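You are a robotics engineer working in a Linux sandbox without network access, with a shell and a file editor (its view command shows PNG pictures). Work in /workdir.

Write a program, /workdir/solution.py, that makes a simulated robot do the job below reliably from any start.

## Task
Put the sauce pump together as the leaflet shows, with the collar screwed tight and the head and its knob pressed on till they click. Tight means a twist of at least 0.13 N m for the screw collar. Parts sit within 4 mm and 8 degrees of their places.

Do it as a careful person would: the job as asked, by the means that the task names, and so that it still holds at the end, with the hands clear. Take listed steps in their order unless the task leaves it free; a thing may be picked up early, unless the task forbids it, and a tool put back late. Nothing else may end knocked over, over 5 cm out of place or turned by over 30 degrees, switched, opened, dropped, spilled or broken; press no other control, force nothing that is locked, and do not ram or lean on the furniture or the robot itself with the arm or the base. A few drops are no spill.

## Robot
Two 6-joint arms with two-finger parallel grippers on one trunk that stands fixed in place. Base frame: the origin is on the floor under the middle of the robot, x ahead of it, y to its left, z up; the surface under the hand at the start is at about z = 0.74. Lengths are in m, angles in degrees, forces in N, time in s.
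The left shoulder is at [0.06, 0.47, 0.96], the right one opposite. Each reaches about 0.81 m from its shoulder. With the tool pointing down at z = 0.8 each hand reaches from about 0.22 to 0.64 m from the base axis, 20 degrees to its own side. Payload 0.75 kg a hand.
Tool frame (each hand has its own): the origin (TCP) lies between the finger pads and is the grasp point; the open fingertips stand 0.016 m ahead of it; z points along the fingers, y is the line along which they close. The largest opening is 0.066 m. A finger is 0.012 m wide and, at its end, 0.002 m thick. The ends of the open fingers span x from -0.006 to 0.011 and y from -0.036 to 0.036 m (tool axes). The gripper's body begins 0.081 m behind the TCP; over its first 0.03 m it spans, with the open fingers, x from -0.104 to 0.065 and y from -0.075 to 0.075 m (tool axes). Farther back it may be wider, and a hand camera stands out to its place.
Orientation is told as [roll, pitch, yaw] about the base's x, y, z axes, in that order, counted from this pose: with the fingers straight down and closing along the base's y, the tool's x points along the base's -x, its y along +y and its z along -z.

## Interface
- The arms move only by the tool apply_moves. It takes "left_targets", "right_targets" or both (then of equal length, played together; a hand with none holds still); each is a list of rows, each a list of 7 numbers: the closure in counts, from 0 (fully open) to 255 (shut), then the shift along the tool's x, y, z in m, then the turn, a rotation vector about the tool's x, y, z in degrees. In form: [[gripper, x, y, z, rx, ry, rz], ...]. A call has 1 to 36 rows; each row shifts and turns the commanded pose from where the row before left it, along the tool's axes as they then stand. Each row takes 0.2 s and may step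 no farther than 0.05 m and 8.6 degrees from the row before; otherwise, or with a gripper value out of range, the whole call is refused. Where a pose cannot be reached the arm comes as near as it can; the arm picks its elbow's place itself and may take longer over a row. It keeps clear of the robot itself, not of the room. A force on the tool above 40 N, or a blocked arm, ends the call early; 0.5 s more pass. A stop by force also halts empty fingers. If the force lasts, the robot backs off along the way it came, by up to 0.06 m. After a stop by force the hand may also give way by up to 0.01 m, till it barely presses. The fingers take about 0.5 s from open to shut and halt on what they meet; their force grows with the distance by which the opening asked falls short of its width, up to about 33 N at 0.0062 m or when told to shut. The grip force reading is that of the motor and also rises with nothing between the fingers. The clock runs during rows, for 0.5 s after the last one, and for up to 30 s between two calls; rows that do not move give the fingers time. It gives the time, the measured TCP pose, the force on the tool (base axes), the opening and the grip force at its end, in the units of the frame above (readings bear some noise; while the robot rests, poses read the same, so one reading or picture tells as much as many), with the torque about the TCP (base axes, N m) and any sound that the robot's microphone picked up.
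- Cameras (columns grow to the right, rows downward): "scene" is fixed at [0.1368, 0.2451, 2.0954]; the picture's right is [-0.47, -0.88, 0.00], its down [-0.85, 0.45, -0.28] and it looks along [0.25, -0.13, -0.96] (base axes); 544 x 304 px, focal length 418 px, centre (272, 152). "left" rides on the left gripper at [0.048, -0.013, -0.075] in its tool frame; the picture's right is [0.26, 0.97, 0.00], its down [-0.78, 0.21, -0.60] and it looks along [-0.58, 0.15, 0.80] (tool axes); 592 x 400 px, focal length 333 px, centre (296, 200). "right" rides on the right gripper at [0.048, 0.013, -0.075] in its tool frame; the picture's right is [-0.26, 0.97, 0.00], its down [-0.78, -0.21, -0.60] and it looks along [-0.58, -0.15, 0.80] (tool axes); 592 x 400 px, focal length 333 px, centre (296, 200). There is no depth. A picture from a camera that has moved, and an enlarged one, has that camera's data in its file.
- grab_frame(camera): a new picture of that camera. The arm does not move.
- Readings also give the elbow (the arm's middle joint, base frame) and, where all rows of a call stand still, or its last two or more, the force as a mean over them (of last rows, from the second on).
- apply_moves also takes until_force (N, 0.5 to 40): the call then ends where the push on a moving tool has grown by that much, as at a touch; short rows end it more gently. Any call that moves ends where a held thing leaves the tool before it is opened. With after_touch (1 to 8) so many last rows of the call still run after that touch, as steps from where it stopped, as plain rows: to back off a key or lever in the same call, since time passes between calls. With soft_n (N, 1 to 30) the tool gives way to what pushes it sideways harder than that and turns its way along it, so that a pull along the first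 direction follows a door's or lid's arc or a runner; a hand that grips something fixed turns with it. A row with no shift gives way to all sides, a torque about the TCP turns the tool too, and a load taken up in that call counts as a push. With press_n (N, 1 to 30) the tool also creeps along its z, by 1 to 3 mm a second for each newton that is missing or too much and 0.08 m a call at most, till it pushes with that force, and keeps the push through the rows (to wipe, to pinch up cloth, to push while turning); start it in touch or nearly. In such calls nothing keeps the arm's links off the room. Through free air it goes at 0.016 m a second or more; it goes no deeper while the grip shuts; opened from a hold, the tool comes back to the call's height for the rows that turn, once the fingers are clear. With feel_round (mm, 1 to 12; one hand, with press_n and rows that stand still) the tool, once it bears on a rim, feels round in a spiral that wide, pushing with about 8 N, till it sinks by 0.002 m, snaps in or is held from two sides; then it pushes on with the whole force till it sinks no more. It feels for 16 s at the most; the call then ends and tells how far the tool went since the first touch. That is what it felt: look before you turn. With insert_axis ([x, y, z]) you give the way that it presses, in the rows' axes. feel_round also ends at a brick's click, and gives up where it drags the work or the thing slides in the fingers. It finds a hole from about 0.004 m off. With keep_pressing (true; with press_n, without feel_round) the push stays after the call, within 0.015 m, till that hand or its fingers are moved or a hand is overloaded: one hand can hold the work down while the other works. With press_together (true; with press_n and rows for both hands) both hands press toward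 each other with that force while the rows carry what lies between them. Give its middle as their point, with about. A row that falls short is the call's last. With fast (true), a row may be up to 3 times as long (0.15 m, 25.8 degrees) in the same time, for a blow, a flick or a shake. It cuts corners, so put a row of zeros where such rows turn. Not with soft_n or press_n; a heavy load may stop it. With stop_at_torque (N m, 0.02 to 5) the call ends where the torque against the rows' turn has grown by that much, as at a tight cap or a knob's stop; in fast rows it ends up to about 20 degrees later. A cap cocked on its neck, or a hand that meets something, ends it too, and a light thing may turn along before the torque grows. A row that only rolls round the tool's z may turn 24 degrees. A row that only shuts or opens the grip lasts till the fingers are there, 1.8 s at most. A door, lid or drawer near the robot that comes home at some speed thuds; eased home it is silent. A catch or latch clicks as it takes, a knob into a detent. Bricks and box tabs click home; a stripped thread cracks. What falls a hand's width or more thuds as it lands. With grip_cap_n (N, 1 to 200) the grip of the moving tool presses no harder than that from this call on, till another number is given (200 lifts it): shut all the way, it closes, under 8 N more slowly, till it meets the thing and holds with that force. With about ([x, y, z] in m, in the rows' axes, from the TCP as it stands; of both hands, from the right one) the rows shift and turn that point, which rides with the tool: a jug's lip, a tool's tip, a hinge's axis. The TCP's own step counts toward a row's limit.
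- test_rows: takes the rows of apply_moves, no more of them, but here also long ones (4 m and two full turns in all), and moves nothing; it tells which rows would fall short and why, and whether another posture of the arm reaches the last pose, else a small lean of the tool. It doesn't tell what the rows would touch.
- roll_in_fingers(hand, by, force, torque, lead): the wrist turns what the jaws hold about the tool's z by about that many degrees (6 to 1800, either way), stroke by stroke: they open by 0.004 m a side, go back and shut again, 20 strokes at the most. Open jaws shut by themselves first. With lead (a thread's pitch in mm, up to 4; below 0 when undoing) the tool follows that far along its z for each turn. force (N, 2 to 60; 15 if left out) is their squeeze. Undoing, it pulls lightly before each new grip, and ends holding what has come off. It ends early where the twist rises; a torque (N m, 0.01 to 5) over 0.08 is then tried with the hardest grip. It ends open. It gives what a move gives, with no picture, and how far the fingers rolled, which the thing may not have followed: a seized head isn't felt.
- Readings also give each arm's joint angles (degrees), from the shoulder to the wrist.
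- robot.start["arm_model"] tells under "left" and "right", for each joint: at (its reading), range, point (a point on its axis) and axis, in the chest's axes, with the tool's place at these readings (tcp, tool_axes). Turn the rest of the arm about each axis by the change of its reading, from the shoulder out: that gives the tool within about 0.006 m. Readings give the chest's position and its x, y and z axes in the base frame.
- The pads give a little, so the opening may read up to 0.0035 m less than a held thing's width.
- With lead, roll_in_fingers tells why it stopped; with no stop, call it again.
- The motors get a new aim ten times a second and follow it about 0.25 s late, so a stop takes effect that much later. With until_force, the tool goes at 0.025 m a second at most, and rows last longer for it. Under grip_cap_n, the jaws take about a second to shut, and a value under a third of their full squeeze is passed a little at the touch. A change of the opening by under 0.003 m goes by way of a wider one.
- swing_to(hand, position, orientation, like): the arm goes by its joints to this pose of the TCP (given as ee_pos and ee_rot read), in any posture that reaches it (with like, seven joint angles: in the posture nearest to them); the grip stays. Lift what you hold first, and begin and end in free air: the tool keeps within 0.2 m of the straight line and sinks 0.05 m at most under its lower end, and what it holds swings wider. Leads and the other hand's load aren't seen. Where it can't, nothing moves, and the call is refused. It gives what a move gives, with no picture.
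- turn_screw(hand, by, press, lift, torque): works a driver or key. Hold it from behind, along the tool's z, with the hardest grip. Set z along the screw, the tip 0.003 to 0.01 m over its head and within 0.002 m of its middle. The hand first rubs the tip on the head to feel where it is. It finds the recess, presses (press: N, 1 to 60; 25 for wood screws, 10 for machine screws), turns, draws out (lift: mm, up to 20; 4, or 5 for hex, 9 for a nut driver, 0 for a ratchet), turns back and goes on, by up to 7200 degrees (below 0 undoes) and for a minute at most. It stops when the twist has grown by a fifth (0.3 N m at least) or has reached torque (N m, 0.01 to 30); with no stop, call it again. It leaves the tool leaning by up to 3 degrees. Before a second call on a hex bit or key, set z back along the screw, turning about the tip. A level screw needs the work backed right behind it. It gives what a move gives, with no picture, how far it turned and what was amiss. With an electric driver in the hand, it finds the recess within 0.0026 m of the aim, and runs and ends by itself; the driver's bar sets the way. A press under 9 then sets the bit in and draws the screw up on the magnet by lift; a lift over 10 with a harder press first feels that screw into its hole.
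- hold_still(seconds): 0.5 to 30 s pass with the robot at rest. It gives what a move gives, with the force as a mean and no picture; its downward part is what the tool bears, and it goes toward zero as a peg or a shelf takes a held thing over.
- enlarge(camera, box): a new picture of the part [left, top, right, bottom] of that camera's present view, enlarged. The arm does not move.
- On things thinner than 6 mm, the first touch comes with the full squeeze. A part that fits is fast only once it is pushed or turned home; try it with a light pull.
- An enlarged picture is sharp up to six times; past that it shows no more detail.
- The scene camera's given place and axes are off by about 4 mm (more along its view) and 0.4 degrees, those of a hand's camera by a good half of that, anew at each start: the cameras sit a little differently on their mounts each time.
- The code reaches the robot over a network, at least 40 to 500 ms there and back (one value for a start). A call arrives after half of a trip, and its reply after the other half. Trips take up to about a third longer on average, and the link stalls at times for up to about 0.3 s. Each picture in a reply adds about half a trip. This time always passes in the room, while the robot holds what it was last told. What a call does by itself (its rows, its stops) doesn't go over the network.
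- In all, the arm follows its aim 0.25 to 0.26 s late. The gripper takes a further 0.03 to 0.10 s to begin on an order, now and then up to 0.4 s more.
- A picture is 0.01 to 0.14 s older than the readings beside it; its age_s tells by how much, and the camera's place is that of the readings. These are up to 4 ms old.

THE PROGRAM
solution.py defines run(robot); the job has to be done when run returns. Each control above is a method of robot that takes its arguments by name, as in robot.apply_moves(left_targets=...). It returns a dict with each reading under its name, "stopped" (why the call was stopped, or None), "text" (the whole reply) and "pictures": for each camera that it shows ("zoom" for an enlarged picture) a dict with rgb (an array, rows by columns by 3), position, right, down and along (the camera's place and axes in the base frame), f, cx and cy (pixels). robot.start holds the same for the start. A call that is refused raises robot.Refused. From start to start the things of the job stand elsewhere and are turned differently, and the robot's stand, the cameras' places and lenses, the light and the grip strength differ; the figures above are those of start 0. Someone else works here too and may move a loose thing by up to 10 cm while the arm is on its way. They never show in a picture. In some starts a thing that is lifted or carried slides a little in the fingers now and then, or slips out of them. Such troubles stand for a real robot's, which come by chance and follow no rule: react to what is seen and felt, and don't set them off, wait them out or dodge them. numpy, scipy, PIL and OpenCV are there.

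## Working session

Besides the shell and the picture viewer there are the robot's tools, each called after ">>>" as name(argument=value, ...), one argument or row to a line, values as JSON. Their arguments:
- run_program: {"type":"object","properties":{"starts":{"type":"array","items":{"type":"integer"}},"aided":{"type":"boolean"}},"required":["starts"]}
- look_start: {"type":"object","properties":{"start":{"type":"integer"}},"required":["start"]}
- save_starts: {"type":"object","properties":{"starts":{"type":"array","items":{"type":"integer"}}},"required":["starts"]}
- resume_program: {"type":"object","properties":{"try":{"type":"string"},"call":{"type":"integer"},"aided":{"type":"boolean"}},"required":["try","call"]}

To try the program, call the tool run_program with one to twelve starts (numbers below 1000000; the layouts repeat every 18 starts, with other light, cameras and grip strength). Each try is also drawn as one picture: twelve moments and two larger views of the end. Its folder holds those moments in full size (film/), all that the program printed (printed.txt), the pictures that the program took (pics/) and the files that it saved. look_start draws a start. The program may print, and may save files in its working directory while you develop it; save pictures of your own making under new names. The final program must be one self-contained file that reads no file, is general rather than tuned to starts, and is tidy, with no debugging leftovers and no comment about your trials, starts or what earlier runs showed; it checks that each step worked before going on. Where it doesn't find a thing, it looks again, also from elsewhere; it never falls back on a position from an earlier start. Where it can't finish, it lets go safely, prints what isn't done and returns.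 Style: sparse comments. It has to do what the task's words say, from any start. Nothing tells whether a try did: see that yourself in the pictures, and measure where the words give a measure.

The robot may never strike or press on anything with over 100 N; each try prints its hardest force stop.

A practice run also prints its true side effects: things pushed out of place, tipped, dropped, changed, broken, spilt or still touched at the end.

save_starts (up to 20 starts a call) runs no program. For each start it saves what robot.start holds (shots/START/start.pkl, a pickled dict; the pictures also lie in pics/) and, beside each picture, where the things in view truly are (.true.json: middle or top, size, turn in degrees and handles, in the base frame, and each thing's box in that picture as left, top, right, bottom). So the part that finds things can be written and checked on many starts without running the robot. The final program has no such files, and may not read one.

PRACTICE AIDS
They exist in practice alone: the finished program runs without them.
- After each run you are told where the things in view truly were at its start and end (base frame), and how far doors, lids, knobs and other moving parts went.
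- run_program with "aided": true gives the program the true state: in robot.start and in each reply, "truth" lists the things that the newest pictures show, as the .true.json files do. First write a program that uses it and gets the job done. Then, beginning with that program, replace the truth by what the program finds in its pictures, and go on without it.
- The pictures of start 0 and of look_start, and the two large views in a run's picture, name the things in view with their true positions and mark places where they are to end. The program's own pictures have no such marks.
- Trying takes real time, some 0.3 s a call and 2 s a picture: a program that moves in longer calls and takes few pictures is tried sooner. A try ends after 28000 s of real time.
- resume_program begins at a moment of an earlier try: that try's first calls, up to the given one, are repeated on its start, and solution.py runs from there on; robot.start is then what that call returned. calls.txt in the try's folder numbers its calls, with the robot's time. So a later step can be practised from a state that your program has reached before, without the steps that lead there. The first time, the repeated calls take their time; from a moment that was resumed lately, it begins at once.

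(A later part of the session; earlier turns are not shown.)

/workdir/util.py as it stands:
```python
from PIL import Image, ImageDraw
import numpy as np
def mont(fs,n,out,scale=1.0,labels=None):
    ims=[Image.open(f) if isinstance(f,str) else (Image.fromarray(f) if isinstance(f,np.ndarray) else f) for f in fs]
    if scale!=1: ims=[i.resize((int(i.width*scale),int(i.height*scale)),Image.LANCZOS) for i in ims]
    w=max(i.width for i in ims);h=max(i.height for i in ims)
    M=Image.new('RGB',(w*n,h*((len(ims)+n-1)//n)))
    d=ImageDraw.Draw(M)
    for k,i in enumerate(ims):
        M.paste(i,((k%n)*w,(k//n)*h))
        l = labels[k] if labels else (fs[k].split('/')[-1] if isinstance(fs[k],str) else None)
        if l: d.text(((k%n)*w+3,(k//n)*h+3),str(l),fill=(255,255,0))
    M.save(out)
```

```bash
cd /workdir && cat x8.py dev.py src/dbg.py; cat layouts.txt | head -60
```

```text
PARK=np.array([0,-42,135,0,75,0.])
def mosaic(robot,whole,X,gain):
    view=View(whole,gain); h,w=whole['rgb'].shape[:2]; tw,th=w//4,h//4
    u=view.project(X); low=np.clip(u.min(0).astype(int),0,[w-tw,h-th]); 
    rgb=cv2.resize(whole['rgb'],None,fx=4,fy=4)
    for i,j in {tuple(k) for k in ((np.clip(u,0,[w-1,h-1])-low)//[tw,th]).astype(int).tolist()}:
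        x,y=int(min(low[0]+i*tw,w-tw)),int(min(low[1]+j*th,h-th))
        r=robot.enlarge(camera='scene',box=[x,y,x+tw,y+th]); robot.views.append(dict(tag='tile',call=len(robot.log),box=(x,y)))
def shot(robot,a,tag,*args):
    v=a.look(*args); robot.views.append(dict(tag=tag,call=len(robot.log),arm=a.name,q=v.q,gap=a.gap,truth=dict(robot.truth)))
def go(a,q):
    s=a.follow(a.sweep(a.q,q)+[q])
    if s: print('GO',s)
def run(robot):
    robot=Logged(robot); robot.views=[]
    arms=[Arm(robot,'left'),Arm(robot,'right')]
    try:
        for a in arms: a.swing(PARK)
        whole=robot.grab_frame(camera='scene')['pictures']['scene']; robot.views.append(dict(tag='scene',call=len(robot.log),truth=dict(robot.truth)))
        gain=colour_gain(whole['rgb']); b=find_board(View(whole,gain)); print(b)
        X=np.array([(b[0]+x,b[1]+y,z) for x in np.linspace(-.27,.17,12) for y in np.linspace(-.42,.40,20) for z in (.74,.8)])
        mosaic(robot,whole,X,gain)
        c=np.array([b[0]-.03,b[1],.8]); b=np.array([b[0],b[1],.75])
        for a in arms:
            s=a.side
            for k,(t,far,tilt,turn) in enumerate(((b+[-.12,s*.3,0],.33,0,-10),(b+[.12,s*.28,0],.35,15,10),(c,.32,25,-45),(c,.27,30,-10),(c,.32,25,40),(c,.45,20,5))):
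                for more in (0,8,16,24,32):
                    q=a.viewpoint(t,far,tilt+more,turn)
                    if q is not None and a.pose(q)[0][2]>.92: break
                else: print('no view',a.name,k); continue
                go(a,q); shot(robot,a,'cal')
                if k==1:
                    a.fingers(.02,3); shot(robot,a,'cal'); a.grip=0
            for n in ('barrel','ball','spring','plunger','collar','head','knob'):
                t=np.array(robot.truth[n]['centre'])
                if (t[1]>c[1]-.03)!=(s>0): continue
                for tilt in (15,25,35,45):
                    q=a.viewpoint(t,.26,tilt,-12)
                    if q is not None: break
                else: print('no look',n); continue
                if a.pose(q)[0][2]<.9: print('low',n); continue
                go(a,q); shot(robot,a,n,t,.16)
            go(a,PARK)
    finally:
        robot.save(); pickle.dump(robot.views,open('views.pkl','wb'))
        print('time',arms[1].reply['time'],len(robot.log))
import glob,json,pickle,time,sys,os
for f in sorted(glob.glob('/workdir/src/[a-y]_*.py')): exec(compile(open(f).read(),f,'exec'))
from PIL import Image
from util import mont
np.set_printoptions(precision=4,suppress=True,linewidth=170)
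def mm(v): return '('+' '.join('%.1f'%x for x in np.ravel(v)*1000)+')'
def picture(a):
    r,n=a.split(':'); f=glob.glob('/workdir/runs/%s*/pics/%s*.png'%(r,n))[0]
    j=json.load(open(f[:-4]+'.json')); j['rgb']=np.array(Image.open(f).convert('RGB')); return j
def draw(view,things,pose=None,k=1,others=(),edges=False):
    im=(255*np.clip(view.rgb/255,0,1)**.7).astype(np.uint8)
    im=cv2.resize(im,None,fx=k,fy=k,interpolation=cv2.INTER_CUBIC)
    eye=(pose or (view.p,))[0]
    for t in things:
        X,T,_=t.edges(eye,max(4/k/view.scale(t.middle),.0005),[o for o in [*things,*others] if o is not t])
        X=X[view.sees(X)]
        for u in view.project(X,pose): 
            if abs(u).max()<5000: cv2.circle(im,tuple(((u+.5)*k*16-8).round().astype(int).tolist()),14,(255,255,0),-1,cv2.LINE_AA,4)
    return im
class Data:
    def __init__(s,d):
        s.dir=d; s.views=pickle.load(open(d+'/views.pkl','rb'))
        fs=sorted(f for f in glob.glob(d+'/pics/*.png') if '/000_' not in f); assert len(fs)==len(s.views),(len(fs),len(s.views))
        for v,f in zip(s.views,fs): v['file']=f
        s.truth=s.views[0]['truth']
        for v in s.views[1:]:
            for k,t in v.get('truth',{}).items(): s.truth.setdefault(k,t)
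        s.board=np.array(s.truth['board']['centre'][:2]+[0.])
        s.arms={}
        for n in ('left','right'):
            a=Arm.__new__(Arm)
            class Rb: start={n+'_finger_gap':.066,n+'_ee_rot':[0,0,0],n+'_ee_pos':[.35,0.2*(1 if n=='left' else -1),1.],'pictures':{n:s.pic(d+'/pics/000_%s.png'%n)}}
            s.arms[n]=Arm(Rb,n)
    def pic(s,f):
        j=json.load(open(f[:-4]+'.json')); j['rgb']=np.array(Image.open(f).convert('RGB')); return j
    def view(s,v):
        a=s.arms[v['arm']]; p=s.pic(v['file'])
        if a.gain is None: a.gain=colour_gain(p['rgb'])
        w=View(p,a.gain); w.q=v['q']; w.gap=v['gap']; w.p,w.R=a.camera(w.q); w.hands=[Hand(*a.pose(w.q),v['gap'],2)]; w.doubt=np.array([1,1,.8,.2,.2,.2]); w.truth=v['truth']
        return w
    def of(s,arm,tag): return [s.view(v) for v in s.views if v.get('arm')==arm and v['tag']==tag]
    def scene(s):
        p=s.pic(s.views[0]['file']); g=colour_gain(p['rgb']); rgb=cv2.resize(p['rgb'],None,fx=4,fy=4)
        for v in s.views:
            if v['tag']=='tile':
                x,y=v['box']; t=s.pic(v['file']); rgb[4*y:4*y+304,4*x:4*x+544]=t['rgb']
        return View(dict(p,rgb=rgb,f=4*p['f'],cx=4*p['cx'],cy=4*p['cy']),g)
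def true(t):
    n=t['name'].split()[-1]; h=SHAPES[n].height; R=spin(2,t['yaw']-(90 if n=='head' else 0)); c=np.array(t['centre'])
    return Thing(n,c-R@[.033*(n=='head'),0,t['size'][2]/2],R)
DIRS=sorted(glob.glob('/workdir/runs/02[56]_*'),key=lambda d:int(d.split('start')[-1]))
def crop(v,t,size,px=250,others=()):
    c=v.project(t.middle); h=size*v.scale(t.middle)/2; k=px/2/h
    w=View.__new__(View); w.__dict__=dict(v.__dict__); w.rgb=cv2.warpAffine(v.rgb,np.array([[k,0,px/2-k*c[0]],[0,k,px/2-k*c[1]]]),(px,px),flags=cv2.INTER_CUBIC); w.f=v.f*k; w.centre=px/2+k*(v.centre-c)
    return draw(w,[t,*others])
def both(n=7):
    a,b=[pickle.load(open('/tmp/ims%d.pkl'%k,'rb')) for k in (0,1)]; mont((a[0]+b[0])[:35],n,'pics/m1.png',labels=a[1]+b[1])


import pickle, time as _time
class Logged:
    def __init__(s,robot): s._r=robot; s.start=robot.start; s.Refused=robot.Refused; s.log=[]; s.truth={}; s.note(robot.start)
    def note(s,r):
        for t in r.get('truth',[]): s.truth[t['name'].split()[-1]]=t
    def __getattr__(s,n):
        def f(**k):
            try: r=getattr(s._r,n)(**k)
            except s.Refused as e: print('   REFUSED',n,e); raise
            s.log.append((n,k,{a:({c:{x:y for x,y in p.items() if x!='rgb'} for c,p in b.items()} if a=='pictures' else b) for a,b in r.items() if a!='text'}))
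            s.note(r)
            ex={a:b for a,b in r.items() if any(w in a for w in ('heard','reach','stopped ','short'))}
            if ex: print('   [%d]'%len(s.log),ex)
            return r
        return f
    def save(s): pickle.dump(s.log,open('log.pkl','wb'))
    def T(s,n): t=s.truth[n]; return '%s %s yaw %s tilt %s'%(n,t['centre'],t['yaw'],t['tilt'])
np.set_printoptions(precision=4,suppress=True,linewidth=160,floatmode='fixed',sign=' ')
def mm(v): return '('+' '.join('%.1f'%x for x in np.ravel(v)*1000)+')'
0 [0.3507, 0.2276, 1.0445] [0.3345, -0.1154, 1.0278] [0.0002, -0.0001, 0.9599] [0.137 0.245 2.095] 417.6 333.2
     pump barrel [0.628, -0.06, 0.806] [0.045, 0.045, 0.112] 132.0 0 [0.75, 0.862]
     valve ball [0.549, 0.345, 0.758] [0.016, 0.016, 0.016] -34.0 0 [0.75, 0.766]
     pump spring [0.343, 0.125, 0.77] [0.023, 0.022, 0.06] -33.0 0 [0.74, 0.8]
     pump plunger [0.535, 0.25, 0.8] [0.024, 0.024, 0.1] -90.0 0 [0.75, 0.85]
     screw collar [0.525, 0.169, 0.771] [0.058, 0.058, 0.042] -20.0 0 [0.75, 0.791]
     pump head [0.507, -0.213, 0.768] [0.03, 0.096, 0.036] -5.0 0 [0.75, 0.786]
     push knob [0.353, 0.001, 0.75] [0.04, 0.04, 0.02] 101.0 0 [0.74, 0.761]
     sauce crock [0.505, 0.01, 0.804] [0.12, 0.12, 0.108] -90.0 0 [0.75, 0.858]
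     green prep board [0.535, 0.01, 0.749] [0.76, 0.32, 0.018] -90.0 0 [0.74, 0.758]
     brown drumette [0.47, -0.438, 0.758] [0.082, 0.036, 0.028] -176.0 0 [0.744, 0.772]
1 [0.3324, 0.2547, 1.0343] [0.2814, -0.0697, 1.0563] [0.0001, -0.0001, 0.9598] [0.249 0.386 1.771] 417.6 333.2
     pump barrel [0.64, 0.273, 0.806] [0.045, 0.045, 0.112] 2.0 0 [0.75, 0.862]
     valve ball [0.406, 0.333, 0.758] [0.016, 0.016, 0.016] 142.0 0 [0.75, 0.766]
     pump spring [0.478, 0.248, 0.78] [0.023, 0.022, 0.06] 99.0 0 [0.75, 0.81]
     pump plunger [0.535, 0.35, 0.8] [0.024, 0.024, 0.1] -90.0 0 [0.75, 0.85]
     screw collar [0.398, -0.173, 0.771] [0.058, 0.058, 0.042] -141.0 0 [0.75, 0.791]
     pump head [0.541, -0.19, 0.768] [0.03, 0.096, 0.036] -19.0 0 [0.75, 0.786]
     push knob [0.586, -0.058, 0.76] [0.04, 0.04, 0.02] -31.0 0 [0.75, 0.77]
     sauce crock [0.505, 0.11, 0.804] [0.12, 0.12, 0.108] -90.0 0 [0.75, 0.858]
     green prep board [0.535, 0.11, 0.749] [0.76, 0.32, 0.018] -90.0 0 [0.74, 0.758]
2 [0.315, 0.162, 1.0604] [0.349, -0.0612, 1.0174] [-0.0, -0.0, 0.9601] [ 0.07  -0.034  1.752] 351.8 333.2
     pump barrel [0.305, 0.197, 0.759] [0.045, 0.045, 0.112] -87.0 86 [0.723, 0.795]
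     valve ball [0.609, 0.26, 0.758] [0.016, 0.016, 0.016] 96.0 0 [0.75, 0.766]
     pump spring [0.56, 0.13, 0.78] [0.023, 0.022, 0.06] -56.0 0 [0.75, 0.81]
     pump plunger [0.535, 0.25, 0.8] [0.024, 0.024, 0.1] -90.0 0 [0.75, 0.85]
     screw collar [0.336, 0.071, 0.761] [0.058, 0.058, 0.042] -162.0 0 [0.74, 0.781]
     pump head [0.497, -0.333, 0.768] [0.03, 0.096, 0.036] -53.0 0 [0.75, 0.786]
     push knob [0.391, -0.075, 0.76] [0.04, 0.04, 0.02] -163.0 0 [0.75, 0.77]
     sauce crock [0.505, 0.01, 0.804] [0.12, 0.12, 0.108] -90.0 0 [0.75, 0.858]
     green prep board [0.535, 0.01, 0.749] [0.76, 0.32, 0.018] -90.0 0 [0.74, 0.758]
3 [0.331, 0.1267, 1.0495] [0.3363, -0.1116, 1.0468] [0.0, 0.0002, 0.9599] [ 0.364 -0.213  1.754] 285.4 333.2
     pump barrel [0.62, 0.329, 0.806] [0.045, 0.045, 0.112] -96.0 0 [0.75, 0.862]
     valve ball [0.521, 0.215, 0.758] [0.016, 0.016, 0.016] -108.0 0 [0.75, 0.766]
     pump spring [0.387, 0.225, 0.77] [0.023, 0.022, 0.06] 2.0 0 [0.74, 0.8]
     pump plunger [0.585, 0.25, 0.8] [0.024, 0.024, 0.1] -90.0 0 [0.75, 0.85]
     screw collar [0.439, -0.182, 0.771] [0.058, 0.058, 0.042] -86.0 0 [0.75, 0.791]
     pump head [0.693, -0.06, 0.768] [0.03, 0.096, 0.036] 148.0 0 [0.75, 0.786]
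     push knob [0.51, -0.242, 0.76] [0.04, 0.04, 0.02] -90.0 0 [0.75, 0.77]
     sauce crock [0.555, 0.01, 0.804] [0.12, 0.12, 0.108] -90.0 0 [0.75, 0.858]
     green prep board [0.585, 0.01, 0.749] [0.76, 0.32, 0.018] -90.0 0 [0.74, 0.758]
4 [0.3027, 0.1849, 1.1076] [0.3453, -0.0772, 0.9942] [0.0001, -0.0001, 0.9601] [-0.036  0.147  2.06 ] 417.6 333.2
     pump barrel [0.515, 0.283, 0.806] [0.045, 0.045, 0.112] 50.0 0 [0.75, 0.862]
     valve ball [0.42, 0.13, 0.758] [0.016, 0.016, 0.016] 9.0 0 [0.75, 0.766]
     pump spring [0.335, 0.234, 0.77] [0.023, 0.022, 0.06] -115.0 0 [0.74, 0.8]
     pump plunger [0.535, 0.35, 0.8] [0.024, 0.024, 0.1] -90.0 0 [0.75, 0.85]
     screw collar [0.415, -0.011, 0.771] [0.058, 0.058, 0.042] 47.0 0 [0.75, 0.791]
     pump head [0.341, -0.103, 0.758] [0.03, 0.096, 0.036] -7.0 0 [0.74, 0.776]
     push knob [0.409, -0.149, 0.76] [0.04, 0.04, 0.02] 142.0 0 [0.75, 0.77]
     sauce crock [0.505, 0.11, 0.804] [0.12, 0.12, 0.108] -90.0 0 [0.75, 0.858]
     green prep board [0.535, 0.11, 0.749] [0.76, 0.32, 0.018] -90.0 0 [0.74, 0.758]
     brown drumette [0.47, -0.338, 0.758] [0.082, 0.036, 0.028] -176.0 0 [0.744, 0.772]
     yellow drumette [0.47, -0.399, 0.759] [0.082, 0.037, 0.029] -2.0 0 [0.744, 0.773]
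     oblong dish [0.47, -0.4, 0.746] [0.125, 0.2, 0.012] -180.0 0 [0.74, 0.752]
5 [0.2619, 0.1266, 1.075] [0.3728, -0.1893, 1.0183] [-0.0001, 0.0, 0.96] [0.274 0.245 1.766] 331.7 333.2
     pump barrel [0.411, 0.307, 0.806] [0.045, 0.045, 0.112] 78.0 0 [0.75, 0.862]
     valve ball [0.376, 0.215, 0.758] [0.016, 0.016, 0.016] 99.0 0 [0.75, 0.766]
     pump spring [0.466, -0.105, 0.78] [0.023, 0.022, 0.06] 87.0 0 [0.75, 0.81]
     pump plunger [0.535, 0.25, 0.8] [0.024, 0.024, 0.1] -90.0 0 [0.75, 0.85]
     screw collar [0.378, 0.007, 0.771] [0.058, 0.058, 0.042] 119.0 0 [0.75, 0.791]
```

```bash
cd /workdir && cat x_base.py x5.py x6.py x7.py | cut -c1-260 | head -230
```

```text
CAL0={'left':[0.09,-0.16,0.44,-0.47,-1.38,-1.7,5.4,.3,-5.5,-4.44,.47,1.46,-.19,0,0],'right':[1.65,-.07,.48,-5.48,.51,-.33,-2.1,1.6,-.7,4.01,3.9,1.52,0,.54,0]}
C=np.array([.505,.01,.75])
def setup(robot):
    robot=Logged(robot); L=Arm(robot,'left'); R=Arm(robot,'right')
    for a in (L,R): a.errors=np.array(CAL0[a.name]); a.read(robot.start); a.grip=0
    return robot,L,R
def go(a,p,R):
    q=a.solve(np.array(p),R)
    if a.aim is None: a.swing(q)
    else:
        s=a.follow(a.sweep(a.q,q))
        if s: print('GO',s)
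def watch(o,t,dist=.24,tilt=42):
    R=tilted(o.facing(t)-o.side*9,tilt); go(o,t-R@o.mount_R[:,2]*dist-R@o.mount_p,R)
def zoom(o,t,size):
    p,R=o.camera(o.q); D=(t-p)@R; u=np.array([296,200])+333*D[:2]/D[2]; w=333*size/D[2]/2
    return o.robot.enlarge(camera=o.name,box=[int(max(u[0]-w*1.48,0)),int(max(u[1]-w,0)),int(min(u[0]+w*1.48,592)),int(min(u[1]+w,400))])
def pick(a,name,g,width,ahead=0.,daz=0,tilt=45,top=1.0,az=None):
    R=tilted(a.facing(g)+daz if az is None else az,tilt); p=g-R[:,2]*ahead
    a.grip=closure(width+.02)
    go(a,p+[0,0,.13]-R[:,2]*.02,R)
    a.line(p+[0,0,.03],R); a.robot.grab_frame(camera=a.name); a.stroke(p+[0,0,.000],R,tol=.0008)
    print(name,'at',mm(a.p-p),a.q); a.fingers(0,5); print('  gap',a.gap,mm(a.p-p))
    off=a.R.T@(g-a.p)
    a.line(np.array([a.p[0],a.p[1],top]),R,step=.02); a.robot.grab_frame(camera=a.name); print('  lifted',a.robot.T(name),a.p+a.R@off,a.gap)
    return off
def park(a): go(a,[0.3,0.3*a.side,1.05],tilted(-20*a.side,20))
def over(a,o,name,off,below,ztop,az=None,C=C):
    R=tilted(a.facing(C) if az is None else az,45); p=np.array([C[0],C[1],ztop+below])-R@off
    go(a,p+[0,0,.04],R); watch(o,np.array([C[0],C[1],ztop+.01]))
    a.stroke(p+[0,0,.003],R); a.robot.grab_frame(camera=a.name)
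    zoom(o,np.array([C[0],C[1],ztop+.01]),.08); print('  over',a.robot.T(name),mm(a.p-p))
    return p,R
def insert(a,o,name,off,below,ztop,depth,az=None,C=C):
    p,R=over(a,o,name,off,below,ztop,az,C)
    if depth>0:
        q=a.q.copy(); q[1]+=.7; a.play([a.aim_for(q,np.array([0,1,0,0,0,0]))]*2); print('  enter',mm(a.p-p))
        a.line(p-[0,0,depth],R,step=.005); print('  down',mm(a.p-p),a.reply[a.name+'_wrist_force'])
        zoom(o,np.array([C[0],C[1],ztop]),.1); print('  in',a.robot.T(name))
    return p,R
def release(a,o,name,ztop):
    a.fingers(a.gap+.016,4)
    a.line(a.p-a.R[:,2]*.05+[0,0,.03]); zoom(o,np.array([C[0],C[1],ztop]),.1); print('  end',a.robot.T(name),'calls',len(a.robot.log))
def pick2(a,name,dz,width,ahead=0.,daz=0,tilt=45,top=1.0,az=None,fn=None):
    a.grip=closure(width+.02)
    for k in range(4):
        a.robot.grab_frame(camera='scene')
        t=a.robot.truth[name]; c=np.array(t['centre']); g=c+[0,0,dz] if fn is None else fn(t)
        R=tilted(a.facing(g)+daz if az is None else az,tilt); p=g-R[:,2]*ahead
        go(a,p+[0,0,.13]-R[:,2]*.02,R)
        a.line(p+[0,0,.04]-R[:,2]*.02,R); a.robot.grab_frame(camera=a.name)
        if norm(np.array(a.robot.truth[name]['centre'])-c)<.003: break
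        print('moved',a.robot.T(name)); a.line(a.p+[0,0,.1])
    a.line(p+[0,0,.015],R)
    a.stroke(p+[0,0,.000],R,tol=.0008)
    print(name,'at',mm(a.p-p),a.q); a.fingers(0,5); print('  gap',a.gap,mm(a.p-p))
    off=a.R.T@(g-a.p)
    a.line(np.array([a.p[0],a.p[1],top]),R,step=.02); a.robot.grab_frame(camera=a.name); print('  lifted',a.robot.T(name),a.p+a.R@off,a.gap)
    return off
def arc(a,g,a0,a1,tilt,dz=0,step=6,ahead=.004):
    n=int(abs(a1-a0)/step)+1; out=[]
    for k in range(1,n+1):
        R=tilted(a0+(a1-a0)*k/n,tilt); out.append(a.solve(g+[0,0,dz*k/n]-R[:,2]*ahead,R))
    return out
def run(robot):
    robot,L,R=setup(robot); a=R
    try:
        park(L); park(R)
        a.fingers(.05,1,grip_cap_n=200)
        def fn(t):
            s=np.radians(t['yaw']-90); return np.array(t['centre'])-.033*np.array([np.cos(s),np.sin(s),0])+[0,0,-.001]
        off=pick2(R,'head',0,.03,.004,tilt=35,az=98,top=1.0,fn=fn)
        assert R.gap>.025
        C1=np.array([.504,.016,.938]); Rr=tilted(15,35); p=C1+[0,0,.017]-Rr@off
        go(a,p+[0,0,.04],Rr); watch(L,C1,tilt=42)
        a.stroke(p+[0,0,.004],Rr); robot.grab_frame(camera='right'); zoom(L,C1,.08); print('over',robot.T('head'),fn(robot.truth['head']),robot.T('plunger'),mm(a.p-p))
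        q=a.q.copy(); q[1]+=.7; a.play([a.aim_for(q,np.array([0,1,0,0,0,0]))]*2); print('  enter',mm(a.p-p))
        zoom(L,C1,.08); print(robot.T('head'),fn(robot.truth['head']),robot.T('plunger'))
        for d,F in ((.010,0),(.014,3),(.016,8),(.018,14),(.018,20),(.018,26)):
            s=a.follow(a.straight(p-[0,0,d],Rr,.004),force=np.array([0,0,-F])); zoom(L,C1,.08)
            print(d,F,s,mm(a.p-p),a.reply['right_wrist_force'],a.gap,robot.T('head'),robot.T('plunger'),robot.T('crock'),a.sounds,len(robot.log))
            if a.sounds: break
    finally: robot.save()
def run(robot):
    robot,L,R=setup(robot); a=L
    try:
        R.grip=0; R.swing(R.q); R.line(R.p-R.R[:,2]*.05+[0,0,.05]); park(L); park(R)
        off=pick2(L,'knob',.002,.04,.0105,tilt=35,az=-5,top=1.0)
        assert L.gap>.03
        robot.grab_frame(camera='scene'); t=robot.truth['head']; s=np.radians(t['yaw']-90)
        C1=np.array(t['centre'])-.033*np.array([np.cos(s),np.sin(s),0])+[0,0,.018]; print(robot.T('head'),C1,robot.T('plunger'))
        Rr=tilted(a.facing(C1),35); p=C1+[0,0,.012]-Rr@off
        go(a,p+[0,0,.04],Rr); watch(R,C1,tilt=42)
        a.stroke(p+[0,0,.004],Rr); robot.grab_frame(camera='left'); zoom(R,C1,.08); print('over',robot.T('knob'),mm(a.p-p))
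        for d,F in ((.006,0),(.010,0),(.012,3)):
            s=a.follow(a.straight(p-[0,0,d],Rr,.004),force=np.array([0,0,-F])); zoom(R,C1,.08)
            print(d,F,s,mm(a.p-p),a.reply['left_wrist_force'],a.gap,robot.T('knob'),len(robot.log))
        a.fingers(.056,2); a.line(a.p+[0,0,.04]); zoom(R,C1,.08); print(robot.T('knob'),robot.T('head'))
        a.fingers(0,3); top=np.array(robot.truth['knob']['centre'])+[0,0,.01]; p=top-Rr@[.006,0,.016]
        a.stroke(p+[0,0,.005],Rr)
        for F in (0,4,8,12,16,20,24,28):
            s=a.follow(a.straight(p-[0,0,.003],Rr,.004),force=np.array([0,0,-F])); zoom(R,C1,.08)
            print(F,s,mm(a.p-p),a.reply['left_wrist_force'],a.reply['left_moment'],a.aim-a.q,robot.T('knob'),robot.T('plunger'),a.sounds,len(robot.log))
            if a.sounds: break
        a.line(p+[0,0,.04],Rr); zoom(R,C1,.08); print(robot.T('knob'),robot.T('head'),robot.T('crock'))
    finally: robot.save()
def run(robot):
    robot,L,R=setup(robot); L.mount_p=np.array([.0492,-.01226,-.0788]); L.read(robot.start); out=[]
    try:
        park(L); park(R)
        T=np.array([.42,.06,1.0])
        for roll,az,tilt,gap in ((0,-40,60,.066),(90,-40,60,.066),(-90,-40,60,.066),(0,-40,60,.02),(0,-75,45,.066)):
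            Rr=tilted(az,tilt)@spin(2,roll); L.grip=closure(gap); go(L,T,Rr); L.rest()
            if not out: watch(R,T-Rr[:,2]*.08,dist=.33,tilt=50); R.rest()
            pl=robot.grab_frame(camera='left')['pictures']['left']; pr=robot.grab_frame(camera='right')['pictures']['right']
            out.append((pr['rgb'],R.camera(R.q),L.p,L.R,L.gap,L.q))
        pickle.dump(out,open('hand.pkl','wb'))
    finally: robot.save()
```

```bash
cd /workdir && python3 -c "
import pickle
L=pickle.load(open('layouts.pkl','rb'))
print(type(L), (L[0] if not isinstance(L,dict) else list(L.values())[0]).__class__)
"; awk '/^[0-9]/{printf "\n%s: ",$1; next} /barrel|ball|spring|plunger|collar|head|knob|crock/{gsub(/[\[\],]/,""); printf "%s(%.2f %.2f y%d t%d) ",substr($2,1,4),$3,$4,$9,$10}' layouts.txt; echo; cat an21.py; ls runs | tail -5
```

```text
<class 'list'> <class 'dict'>

0: barr(0.63 -0.06 y132 t0) ball(0.55 0.34 y-34 t0) spri(0.34 0.12 y-33 t0) plun(0.54 0.25 y-90 t0) coll(0.53 0.17 y-20 t0) head(0.51 -0.21 y-5 t0) knob(0.35 0.00 y101 t0) croc(0.51 0.01 y-90 t0) 
1: barr(0.64 0.27 y2 t0) ball(0.41 0.33 y142 t0) spri(0.48 0.25 y99 t0) plun(0.54 0.35 y-90 t0) coll(0.40 -0.17 y-141 t0) head(0.54 -0.19 y-19 t0) knob(0.59 -0.06 y-31 t0) croc(0.51 0.11 y-90 t0) 
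2: barr(0.30 0.20 y-87 t86) ball(0.61 0.26 y96 t0) spri(0.56 0.13 y-56 t0) plun(0.54 0.25 y-90 t0) coll(0.34 0.07 y-162 t0) head(0.50 -0.33 y-53 t0) knob(0.39 -0.07 y-163 t0) croc(0.51 0.01 y-90 t0) 
3: barr(0.62 0.33 y-96 t0) ball(0.52 0.21 y-108 t0) spri(0.39 0.23 y2 t0) plun(0.58 0.25 y-90 t0) coll(0.44 -0.18 y-86 t0) head(0.69 -0.06 y148 t0) knob(0.51 -0.24 y-90 t0) croc(0.56 0.01 y-90 t0) 
4: barr(0.52 0.28 y50 t0) ball(0.42 0.13 y9 t0) spri(0.34 0.23 y-115 t0) plun(0.54 0.35 y-90 t0) coll(0.41 -0.01 y47 t0) head(0.34 -0.10 y-7 t0) knob(0.41 -0.15 y142 t0) croc(0.51 0.11 y-90 t0) 
5: barr(0.41 0.31 y78 t0) ball(0.38 0.21 y99 t0) spri(0.47 -0.10 y87 t0) plun(0.54 0.25 y-90 t0) coll(0.38 0.01 y119 t0) head(0.41 -0.31 y15 t0) knob(0.51 -0.32 y-109 t0) croc(0.51 0.01 y-90 t0) 
6: barr(0.47 0.34 y-139 t0) ball(0.48 0.16 y95 t0) spri(0.36 0.05 y-143 t0) plun(0.54 0.25 y-90 t0) coll(0.48 -0.31 y22 t0) head(0.34 -0.06 y-116 t13) knob(0.56 -0.11 y78 t0) croc(0.51 0.01 y-90 t0) 
7: barr(0.61 0.29 y-136 t0) ball(0.39 0.11 y63 t0) spri(0.64 0.09 y-74 t0) plun(0.54 0.35 y-90 t0) coll(0.43 -0.19 y-177 t0) head(0.38 -0.00 y-89 t0) knob(0.37 0.23 y-135 t28) croc(0.51 0.11 y-90 t0) 
8: barr(0.40 -0.13 y160 t0) ball(0.53 0.29 y123 t0) spri(0.38 -0.06 y-33 t0) plun(0.54 0.25 y-90 t0) coll(0.34 0.02 y-169 t0) head(0.50 -0.32 y93 t0) knob(0.61 -0.04 y75 t0) croc(0.51 0.01 y-90 t0) 
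9: barr(0.30 0.12 y97 t86) ball(0.61 0.35 y-156 t0) spri(0.35 0.21 y-63 t0) plun(0.54 0.45 y-90 t0) coll(0.64 0.12 y-150 t0) head(0.55 0.03 y-88 t0) knob(0.57 -0.07 y158 t0) croc(0.51 0.21 y-90 t0) 
10: barr(0.37 0.21 y-106 t86) ball(0.45 0.15 y0 t0) spri(0.40 0.06 y48 t0) plun(0.58 0.25 y-90 t0) coll(0.53 -0.15 y104 t0) head(0.57 -0.29 y97 t0) knob(0.43 0.00 y-69 t0) croc(0.56 0.01 y-90 t0) 
11: barr(0.61 0.29 y-165 t0) ball(0.56 0.19 y-50 t0) spri(0.35 0.20 y-95 t0) plun(0.54 0.25 y-90 t0) coll(0.57 -0.24 y-22 t0) head(0.41 -0.12 y-161 t0) knob(0.40 0.04 y18 t0) croc(0.51 0.01 y-90 t0) 
12: barr(0.34 0.12 y-9 t0) ball(0.35 0.25 y-23 t0) spri(0.34 -0.01 y-125 t0) plun(0.54 0.35 y-90 t0) coll(0.56 -0.06 y-96 t0) head(0.44 -0.25 y-16 t0) knob(0.61 0.08 y149 t0) croc(0.51 0.11 y-90 t0) 
13: barr(0.39 0.19 y83 t0) ball(0.47 0.28 y-37 t0) spri(0.60 0.30 y38 t0) plun(0.54 0.25 y-90 t0) coll(0.48 0.17 y40 t0) head(0.39 -0.04 y-141 t0) knob(0.56 -0.09 y143 t0) croc(0.51 0.01 y-90 t0) 
14: barr(0.36 0.27 y-92 t0) ball(0.34 -0.03 y-176 t0) spri(0.50 0.10 y172 t0) plun(0.54 0.25 y-90 t0) coll(0.43 -0.30 y-146 t0) head(0.47 -0.18 y-179 t0) knob(0.41 0.05 y178 t0) croc(0.51 0.01 y-90 t0) 
15: barr(0.34 0.15 y-31 t0) ball(0.44 0.15 y30 t0) spri(0.49 0.16 y-105 t0) plun(0.54 0.25 y-90 t0) coll(0.56 -0.26 y83 t0) head(0.39 -0.24 y76 t4) knob(0.48 -0.33 y-124 t0) croc(0.51 0.01 y-90 t0) 
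16: barr(0.49 0.32 y-122 t0) ball(0.39 0.07 y-24 t0) spri(0.48 0.20 y-16 t0) plun(0.54 0.25 y-90 t0) coll(0.55 -0.16 y-14 t0) head(0.40 -0.01 y-165 t0) knob(0.48 -0.25 y86 t0) croc(0.51 0.01 y-90 t0) 
17: barr(0.63 -0.05 y0 t0) ball(0.48 -0.07 y25 t0) spri(0.47 0.23 y-115 t0) plun(0.54 0.25 y-90 t0) coll(0.34 0.08 y29 t0) head(0.47 -0.20 y103 t0) knob(0.55 -0.29 y-104 t0) croc(0.51 0.01 y-90 t0) 
exec(open('dev.py').read())
ims=[];lab=[]
for d in DIRS[int(sys.argv[1])::2]:
    D=Data(d); v=D.scene(); true_up(v,D.board); T=Table(D.board); s=d[-7:]
    for n in ('crock','knob','ball','collar','barrel','plunger','head','spring'):
        t0=time.time(); m,t=T.search(v,n,T.spots()); tr=D.truth[n]
        if t is None: s+=' %s NONE'%n; continue
        T.things[n]=t; T.blank(v,t); c=t.middle+t.R[:,0]*.033*(n=='head'); e=norm(c-tr['centre'])*1000; dt=angle(t.axis,UP)-tr['tilt']
        s+=' %s %.2f%s%s %.0fs|'%(n[:3],m,' E%.0f'%e if e>2 else '',' T%.0f'%dt if abs(dt)>3 else '',time.time()-t0)
        if m<.7: ims.append(crop(v,t,.13)); lab.append('%s %s %.2f'%(d[-7:],n,m))
    s+='\n     false:'
    if len(sys.argv)>2:
      for n in ('knob','ball','collar','barrel','plunger','head','spring'):
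        m,t=T.search(v,n,T.spots()); s+=' %s %.2f'%(n[:3],m)
        if m>.35: ims.append(crop(v,t,.13)); lab.append('FALSE %s %s %.2f'%(d[-7:],n,m))
    print(s,flush=True)
pickle.dump((ims,lab),open('/tmp/ims%s.pkl'%sys.argv[1],'wb'))
026_start4
026_start5
026_start6
026_start7
026_start8
```

View /workdir/start0/pics/000_scene.png

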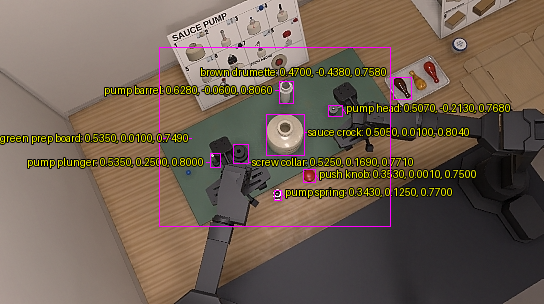

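```bash
cd /workdir && cat x4.py | cut -c1-260; ls runs | head -40 | tr '\n' ' '; for r in 014 015 016 017; do echo == $r; tail -n 32 runs/${r}*/printed.txt | cut -c1-200; done
```

```text
def run(robot):
    robot,L,R=setup(robot); a=L
    try:
        a.grip=255; a.swing(a.q); a.fingers(.066,4); robot.grab_frame(camera='right'); print(robot.T('collar'))
        g=np.array([.507,.009,.868]); f=a.facing(g); T=35; S=45
        Rr=tilted(f,T); a.line(g-Rr[:,2]*.004+[0,0,.012],Rr)
        last=f; tight=0
        for k in range(12):
            g=np.array([.506,.01,.870-.001*min(k,9)]); cap,down=6,4
            Rr=tilted(f+S,T)
            a.follow(arc(a,g+[0,0,.012],last,f+S,T,step=8)+a.straight(g-Rr[:,2]*.004,Rr,.005,(g-Rr[:,2]*.004+[0,0,.012],Rr)))
            a.fingers(0,2,grip_cap_n=cap); g0=(a.gap,a.reply['left_gripper_force'],a.reply['left_moment'])
            s=a.follow(arc(a,g,f+S,f-S,T,dz=-.001,step=6 if k<7 else 2.6),force=np.array([0,0,-down]),stop_at_torque=.17)
            m=a.reply['left_moment']
            print(k,g0,s,'az %.1f'%wrap(heading(a.R[:,2])-f),mm(a.p+a.R[:,2]*.004-g),a.gap,m,a.reply['left_wrist_force'],a.reply['time'])
            if s: print(a.reply['text'])
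            a.fingers(.066,2); a.line(a.p+[0,0,.012]); last=heading(a.R[:,2])
            if k in (3,7,8,9,10,11): robot.grab_frame(camera='left'); print('     ',robot.T('collar'),robot.T('crock'),len(robot.log))
            if k>7 and (s or m[2]>.25): break
        a.line(a.p-a.R[:,2]*.05+[0,0,.03]); park(a); print(len(robot.log))
    finally: robot.save()
002_start0 003_start0 004_start0 005_start0 006_start0 007_start0 008_start0 009_start0 010_start0 011_start0 012_start0 013_start0 014_start0 015_start0 016_start0 017_start0 018_start0 019_start0 020_start0 021_start0 022_start0 023_start0 024_start0 025_start0 025_start2 025_start9 026_start1 026_start10 026_start11 026_start12 026_start13 026_start15 026_start3 026_start4 026_start5 026_start6 026_start7 026_start8 == 014
collar at (0.6 0.1 0.8) [  24.8937   39.5345   97.5800   84.0295   24.2036 -106.0920]
  gap 0.0386 (0.6 -0.4 0.8)
   [10] {'stopped in row 9 (left hand)': 'the held thing left the tool; the commanded pose is now the measured one'}
Traceback (most recent call last):
  File "solution.py", line 342, in run
    off=pick2(L,'collar',.017,.042,.006,daz=-25,top=1.03)
  File "solution.py", line 336, in pick2
    a.line(np.array([a.p[0],a.p[1],top]),R,step=.02); a.robot.grab_frame(camera=a.name); print('  lifted',a.robot.T(name),a.p+a.R@off,a.gap)
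    ~~~~~~^^^^^^^^^^^^^^^^^^^^^^^^^^^^^^^^^^^^^^^^^^
  File "solution.py", line 218, in line
    raise Trouble(stop)
<run_path>.Trouble: stopped in row 9 (left hand): the held thing left the tool; the commanded pose is now the measured one
== 015
collar at (-0.7 0.2 -0.0) [  24.9093   39.5265   97.8263   84.4968   24.2652 -106.6045]
  gap 0.0 (-0.2 -0.1 0.4)
  lifted collar [0.506, 0.201, 0.771] yaw -67.0 tilt 0 [ 0.5274  0.1683  1.0213] 0.0
  over collar [0.506, 0.201, 0.771] yaw -67.0 tilt 0 (0.0 0.4 1.6)
0.03 (-0.0 -0.1 -28.1) [0.5, -0.6, 3.5] 0.0 collar [0.506, 0.201, 0.771] yaw -67.0 tilt 0 plunger [0.506, 0.008, 0.888] yaw -76.0 tilt 0
0.045 (1.7 -3.4 -28.5) [0.8, -0.7, 10.1] 0.0 collar [0.506, 0.201, 0.771] yaw -67.0 tilt 0 plunger [0.507, 0.007, 0.888] yaw -76.0 tilt 3
0.06 (4.9 -4.6 -28.9) [0.2, -0.2, 16.4] 0.0 collar [0.506, 0.201, 0.771] yaw -67.0 tilt 0 plunger [0.508, 0.006, 0.889] yaw -76.0 tilt 5
0.075 (7.3 -5.5 -29.3) [-3.5, 3.9, 20.2] 0.0 collar [0.506, 0.201, 0.771] yaw -67.0 tilt 0 plunger [0.509, 0.006, 0.889] yaw -76.0 tilt 6
0.085 (7.7 -6.8 -29.5) [-1.1, 1.9, 25.0] 0.0 collar [0.506, 0.201, 0.771] yaw -67.0 tilt 0 plunger [0.51, 0.005, 0.889] yaw -76.0 tilt 7
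0.095 (8.3 -7.6 -29.7) [-5.5, 5.0, 28.2] 0.0 collar [0.506, 0.201, 0.771] yaw -67.0 tilt 0 plunger [0.51, 0.005, 0.889] yaw -76.0 tilt 8
31
== 016
0.066 0.0662 0.1 (0.8 -0.6 0.0) collar [0.527, 0.168, 0.771] yaw -20.0 tilt 0
0.05 0.0499 0.0 (0.7 -0.5 0.1) collar [0.526, 0.171, 0.771] yaw -19.0 tilt 0
0.044 0.0438 0.0 (1.4 -1.0 1.0) collar [0.523, 0.177, 0.771] yaw -15.0 tilt 0
0.041 0.041 0.0 (1.3 -1.0 0.9) collar [0.523, 0.177, 0.771] yaw -15.0 tilt 0
0.038 0.0382 0.1 (2.0 -1.4 1.7) collar [0.523, 0.177, 0.771] yaw -15.0 tilt 0
0.034 0.0362 10.0 (1.9 -1.5 1.5) collar [0.523, 0.177, 0.771] yaw -15.0 tilt 0
0 0.0353 31.5 (1.8 -1.4 1.5) collar [0.523, 0.177, 0.771] yaw -15.0 tilt 0
== 017
collar at (-0.7 -0.1 -0.6) [  24.9986   42.6676   96.9001   89.6788   24.1827 -112.0419]
  gap 0.0536 (-0.5 -0.0 -0.4)
  lifted collar [0.525, 0.17, 1.027] yaw -22.0 tilt 0 [ 0.5268  0.1683  1.0236] 0.0536
  over collar [0.504, 0.009, 0.962] yaw -11.0 tilt 0 (-0.1 -0.3 3.9)
0.03 (-0.7 -0.1 -31.3) [1.2, -0.6, 0.8] 0.0536 collar [0.503, 0.009, 0.927] yaw -11.0 tilt 0 plunger [0.506, 0.008, 0.888] yaw -76.0 tilt 0 19
0.045 (-0.8 -1.1 -44.9) [0.7, -2.2, 1.8] 0.0536 collar [0.503, 0.008, 0.914] yaw -11.0 tilt 0 plunger [0.505, 0.008, 0.888] yaw -75.0 tilt 1 21
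0.06 (-0.7 -1.2 -60.1) [0.4, -0.6, 2.0] 0.0536 collar [0.503, 0.008, 0.898] yaw -11.0 tilt 0 plunger [0.505, 0.008, 0.888] yaw -75.0 tilt 1 23
0.075 (0.6 0.2 -75.7) [0.9, -0.9, 2.1] 0.0536 collar [0.504, 0.009, 0.883] yaw -10.0 tilt 1 plunger [0.505, 0.009, 0.888] yaw -75.0 tilt 0 25
0.085 (1.0 -0.8 -80.3) [0.5, -0.4, 4.8] 0.0536 collar [0.505, 0.009, 0.878] yaw -11.0 tilt 1 plunger [0.506, 0.008, 0.888] yaw -75.0 tilt 0 27
0.095 (3.1 0.2 -88.0) [-3.2, 6.1, 8.9] 0.0536 collar [0.507, 0.009, 0.871] yaw -10.0 tilt 0 plunger [0.506, 0.009, 0.888] yaw -75.0 tilt 0 29
29
```

```bash
cd /workdir && for r in 020 021 022 023; do echo == $r; grep -v "^ *$" runs/${r}*/printed.txt | grep -v "^[a-z_]*[ :]" | tail -n 22 | cut -c1-190; done; tail -n 8 runs/022*/printed.txt | cut -c1-260; tail -n 6 runs/023*/printed.txt | cut -c1-260
```

```text
== 020
0 (0.0555, 4.7) None az -43.9 (-0.8 0.6 -3.2) 0.0561 [-0.11, -0.12, 0.04] [-3.7, 0.1, 3.0]
1 (0.0554, 7.9) None az -43.6 (-1.1 -0.2 -2.4) 0.0559 [-0.1, -0.17, 0.05] [-2.1, -2.0, 3.3]
2 (0.0559, 6.4) None az -44.3 (-0.9 1.0 -5.1) 0.0558 [-0.09, -0.28, 0.08] [-3.8, -0.8, 1.6]
3 (0.0556, 5.4) None az -43.6 (-1.0 1.4 -5.0) 0.0561 [-0.07, -0.18, 0.07] [-5.3, 1.2, 2.9]
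4 (0.0556, 5.6) None az -44.4 (-1.2 1.7 -6.1) 0.0557 [-0.05, -0.21, 0.09] [-5.5, 0.6, 4.1]
5 (0.0554, 8.9) None az -44.1 (-1.5 1.2 -6.3) 0.0559 [-0.05, -0.08, 0.05] [-4.2, -0.9, 2.1]
6 (0.0552, 5.4) None az -44.2 (-1.4 1.4 -5.6) 0.0553 [-0.12, -0.16, 0.1] [-5.9, 1.2, 1.8]
7 (0.0556, 8.1) None az -44.0 (-1.6 1.1 -4.4) 0.0556 [-0.1, -0.06, 0.07] [-5.0, -0.2, 2.7]
8 (0.0557, 6.0) None az -44.8 (-6.3 -2.9 -4.3) 0.055 [-0.15, 0.03, 0.4] [-7.7, -0.6, 2.6]
9 (0.0537, 6.8) None az -47.2 (-14.1 -5.7 -5.2) 0.0513 [-0.27, -0.02, 0.19] [-16.8, 4.5, 6.3]
10 (0.0504, 6.0) None az -44.5 (0.2 5.0 -5.1) 0.0508 [-0.18, -0.08, 0.33] [-8.2, 4.6, 5.1]
66
== 021
0 (0.0561, 6.6, [-0.11, -0.08, -0.09]) None az -43.9 (-0.8 1.4 -5.9) 0.0561 [-0.1, -0.18, 0.06] [-4.4, -0.8, 2.3] 201.4
1 (0.0561, 6.3, [0.07, 0.01, -0.03]) None az -43.6 (-0.6 1.2 -5.7) 0.056 [-0.14, -0.14, 0.11] [-3.2, -0.3, 1.9] 213.2
2 (0.0557, 5.4, [-0.05, -0.01, -0.09]) None az -43.8 (-0.9 1.0 -5.1) 0.056 [-0.05, -0.16, 0.07] [-4.8, 0.1, 2.7] 224.9
3 (0.0554, 8.4, [0.12, 0.04, 0.07]) None az -43.2 (-0.7 -0.8 -0.1) 0.0554 [-0.05, -0.15, 0.06] [-4.2, -0.9, 4.3] 236.2
4 (0.0554, 6.5, [0.04, -0.01, -0.03]) None az -44.6 (-3.2 -0.9 -5.7) 0.0555 [-0.09, -0.16, 0.04] [-4.3, -1.5, 1.7] 249.1
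5 (0.0549, 6.8, [0.01, -0.1, 0.01]) None az -44.0 (-3.0 -1.1 -4.2) 0.0551 [-0.07, -0.1, 0.07] [-6.5, -0.2, 3.2] 261.5
6 (0.0546, 9.0, [-0.08, -0.1, -0.05]) None az -44.1 (-2.6 -0.7 -3.3) 0.0546 [-0.04, -0.14, 0.1] [-6.1, 1.4, 4.8] 273.1
7 (0.0538, 7.3, [0.06, 0.01, -0.01]) None az -45.0 (-2.5 1.1 -5.1) 0.0542 [0.03, -0.09, 0.11] [-8.1, 2.4, 3.9] 289.9
8 (0.0542, 4.5, [0.0, -0.01, -0.01]) stopped in row 20 (left hand): the torque grew by the amount asked; the commanded pose is now the measured one az -1.0 (-0.2 3.6 -4.5) 0.0546 [0.01, 0.09
54
== 022
0.01 0 None (1.1 1.4 1.3) [5.5, 7.2, 5.9] 0.0282 head [0.473, 0.015, 0.955] yaw -91.0 tilt 1 plunger [0.501, 0.013, 0.888] yaw -82.0 tilt 1 crock [0.501, 0.012, 0.804] yaw -96.0 tilt 0  25
0.014 3 None (1.3 1.9 0.5) [2.7, 2.2, 17.3] 0.0282 head [0.473, 0.015, 0.956] yaw -91.0 tilt 1 plunger [0.501, 0.014, 0.888] yaw -82.0 tilt 1 crock [0.501, 0.012, 0.804] yaw -96.0 tilt 0  27
0.016 8 None (0.2 0.5 -0.8) [5.0, 4.0, 19.8] 0.0282 head [0.473, 0.014, 0.958] yaw -91.0 tilt 5 plunger [0.5, 0.013, 0.888] yaw -82.0 tilt 1 crock [0.501, 0.012, 0.804] yaw -96.0 tilt 0  29
0.018 14 None (-4.6 -1.1 -12.6) [7.3, 4.6, 20.8] 0.0285 head [0.468, 0.013, 0.947] yaw -91.0 tilt 5 plunger [0.5, 0.012, 0.888] yaw -82.0 tilt 1 crock [0.501, 0.012, 0.804] yaw -96.0 tilt 0 
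0.018 20 None (-6.2 -2.4 -18.3) [11.8, 7.8, 25.4] 0.0282 head [0.466, 0.012, 0.941] yaw -92.0 tilt 3 plunger [0.5, 0.012, 0.888] yaw -82.0 tilt 2 crock [0.501, 0.012, 0.804] yaw -96.0 tilt 0
0.018 26 stopped in row 2 (right hand): the held thing left the tool; the commanded pose is now the measured one (-21.9 -5.4 -56.2) [-3.2, -3.1, 2.1] 0.0 head [0.467, 0.004, 0.939] yaw -80.0
== 023
0.006 0 None (0.3 0.4 -4.9) [1.4, -1.6, 1.7] 0.0386 knob [0.5, 0.012, 0.963] yaw 59.0 tilt 0 23
0.01 0 None (0.4 0.1 -9.0) [0.6, 0.2, 1.6] 0.0386 knob [0.5, 0.012, 0.958] yaw 59.0 tilt 0 25
0.012 3 None (0.5 0.8 -12.1) [3.9, -2.9, 10.4] 0.0386 knob [0.5, 0.012, 0.958] yaw 59.0 tilt 0 27
0 None (2.0 -2.5 3.4) [5.5, -5.5, 11.4] [0.04, 0.09, 0.03] [ 0.1497 -0.3289  0.4017 -0.1610  0.3354  0.1662] knob [0.5, 0.013, 0.958] yaw 59.0 tilt 0 plunger [0.5, 0.013, 0.888] yaw -66.0 ti
4 None (1.1 -0.3 3.5) [5.8, -5.4, 14.1] [-0.07, -0.11, 0.01] [ 0.1298  0.6034  0.2899 -0.0670  1.2933  0.3546] knob [0.499, 0.014, 0.958] yaw 59.0 tilt 0 plunger [0.5, 0.013, 0.888] yaw -66.
8 None (-0.9 1.0 3.9) [5.4, -4.7, 18.0] [-0.14, -0.22, 0.03] [ 0.1054  1.4182  0.5067 -0.0011  1.4304  0.2074] knob [0.499, 0.014, 0.958] yaw 59.0 tilt 1 plunger [0.5, 0.013, 0.888] yaw -66.
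12 None (-1.3 1.8 4.5) [0.6, 0.1, 15.1] [-0.23, -0.19, -0.01] [ 0.0677  1.8491  0.8291  0.0440  0.9673  0.2825] knob [0.498, 0.015, 0.958] yaw 59.0 tilt 2 plunger [0.5, 0.013, 0.888] yaw -66
16 None (-1.6 2.1 4.4) [7.2, -7.8, 27.5] [-0.05, -0.16, -0.03] [ 0.0319  2.4417  1.7853 -0.0892  1.4158  0.2523] knob [0.498, 0.015, 0.958] yaw 59.0 tilt 3 plunger [0.5, 0.013, 0.888] yaw -6
20 None (-2.6 3.1 4.5) [10.4, -11.4, 32.9] [-0.09, -0.17, -0.04] [ 0.0743  3.2227  1.8923 -0.3084  1.9880  0.3713] knob [0.497, 0.016, 0.958] yaw 59.0 tilt 4 plunger [0.5, 0.013, 0.888] yaw 
24 None (-4.2 5.4 5.0) [9.5, -9.6, 35.4] [-0.06, -0.03, -0.02] [ 0.1413  3.9807  2.0394 -0.0687  1.7867  0.2468] knob [0.496, 0.018, 0.958] yaw 59.0 tilt 7 plunger [0.499, 0.014, 0.888] yaw 
28 stopped in row 3 (left hand): the force on the tool passed its limit at 43 N (the readings are from after the stop); the commanded pose is now the measured one (-5.5 7.3 6.2) [-2.0, 1.7, 
head [0.472, 0.014, 0.956] yaw -91.0 tilt 0 [ 0.5050  0.0134  0.9550] plunger [0.501, 0.013, 0.888] yaw -82.0 tilt 0
0.01 0 None (1.1 1.4 1.3) [5.5, 7.2, 5.9] 0.0282 head [0.473, 0.015, 0.955] yaw -91.0 tilt 1 plunger [0.501, 0.013, 0.888] yaw -82.0 tilt 1 crock [0.501, 0.012, 0.804] yaw -96.0 tilt 0  25
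0.014 3 None (1.3 1.9 0.5) [2.7, 2.2, 17.3] 0.0282 head [0.473, 0.015, 0.956] yaw -91.0 tilt 1 plunger [0.501, 0.014, 0.888] yaw -82.0 tilt 1 crock [0.501, 0.012, 0.804] yaw -96.0 tilt 0  27
0.016 8 None (0.2 0.5 -0.8) [5.0, 4.0, 19.8] 0.0282 head [0.473, 0.014, 0.958] yaw -91.0 tilt 5 plunger [0.5, 0.013, 0.888] yaw -82.0 tilt 1 crock [0.501, 0.012, 0.804] yaw -96.0 tilt 0  29
0.018 14 None (-4.6 -1.1 -12.6) [7.3, 4.6, 20.8] 0.0285 head [0.468, 0.013, 0.947] yaw -91.0 tilt 5 plunger [0.5, 0.012, 0.888] yaw -82.0 tilt 1 crock [0.501, 0.012, 0.804] yaw -96.0 tilt 0  31
0.018 20 None (-6.2 -2.4 -18.3) [11.8, 7.8, 25.4] 0.0282 head [0.466, 0.012, 0.941] yaw -92.0 tilt 3 plunger [0.5, 0.012, 0.888] yaw -82.0 tilt 2 crock [0.501, 0.012, 0.804] yaw -96.0 tilt 0  33
   [34] {'stopped in row 2 (right hand)': 'the held thing left the tool; the commanded pose is now the measured one'}
0.018 26 stopped in row 2 (right hand): the held thing left the tool; the commanded pose is now the measured one (-21.9 -5.4 -56.2) [-3.2, -3.1, 2.1] 0.0 head [0.467, 0.004, 0.939] yaw -80.0 tilt 2 plunger [0.5, 0.012, 0.888] yaw -70.0 tilt 2 crock [0.501, 0.0
16 None (-1.6 2.1 4.4) [7.2, -7.8, 27.5] [-0.05, -0.16, -0.03] [ 0.0319  2.4417  1.7853 -0.0892  1.4158  0.2523] knob [0.498, 0.015, 0.958] yaw 59.0 tilt 3 plunger [0.5, 0.013, 0.888] yaw -66.0 tilt 1  43
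20 None (-2.6 3.1 4.5) [10.4, -11.4, 32.9] [-0.09, -0.17, -0.04] [ 0.0743  3.2227  1.8923 -0.3084  1.9880  0.3713] knob [0.497, 0.016, 0.958] yaw 59.0 tilt 4 plunger [0.5, 0.013, 0.888] yaw -66.0 tilt 1  45
24 None (-4.2 5.4 5.0) [9.5, -9.6, 35.4] [-0.06, -0.03, -0.02] [ 0.1413  3.9807  2.0394 -0.0687  1.7867  0.2468] knob [0.496, 0.018, 0.958] yaw 59.0 tilt 7 plunger [0.499, 0.014, 0.888] yaw -66.0 tilt 2  47
   [48] {'stopped in row 3 (left hand)': 'the force on the tool passed its limit at 43 N (the readings are from after the stop); the commanded pose is now the measured one'}
28 stopped in row 3 (left hand): the force on the tool passed its limit at 43 N (the readings are from after the stop); the commanded pose is now the measured one (-5.5 7.3 6.2) [-2.0, 1.7, 0.0] [-0.13, -0.07, -0.04] [ 0.0000  0.0000  0.0000  0.0000  0.0000  0
knob [0.5, 0.013, 0.958] yaw 60.0 tilt 1 head [0.468, 0.005, 0.939] yaw -76.0 tilt 1 crock [0.501, 0.013, 0.804] yaw -96.0 tilt 0
```

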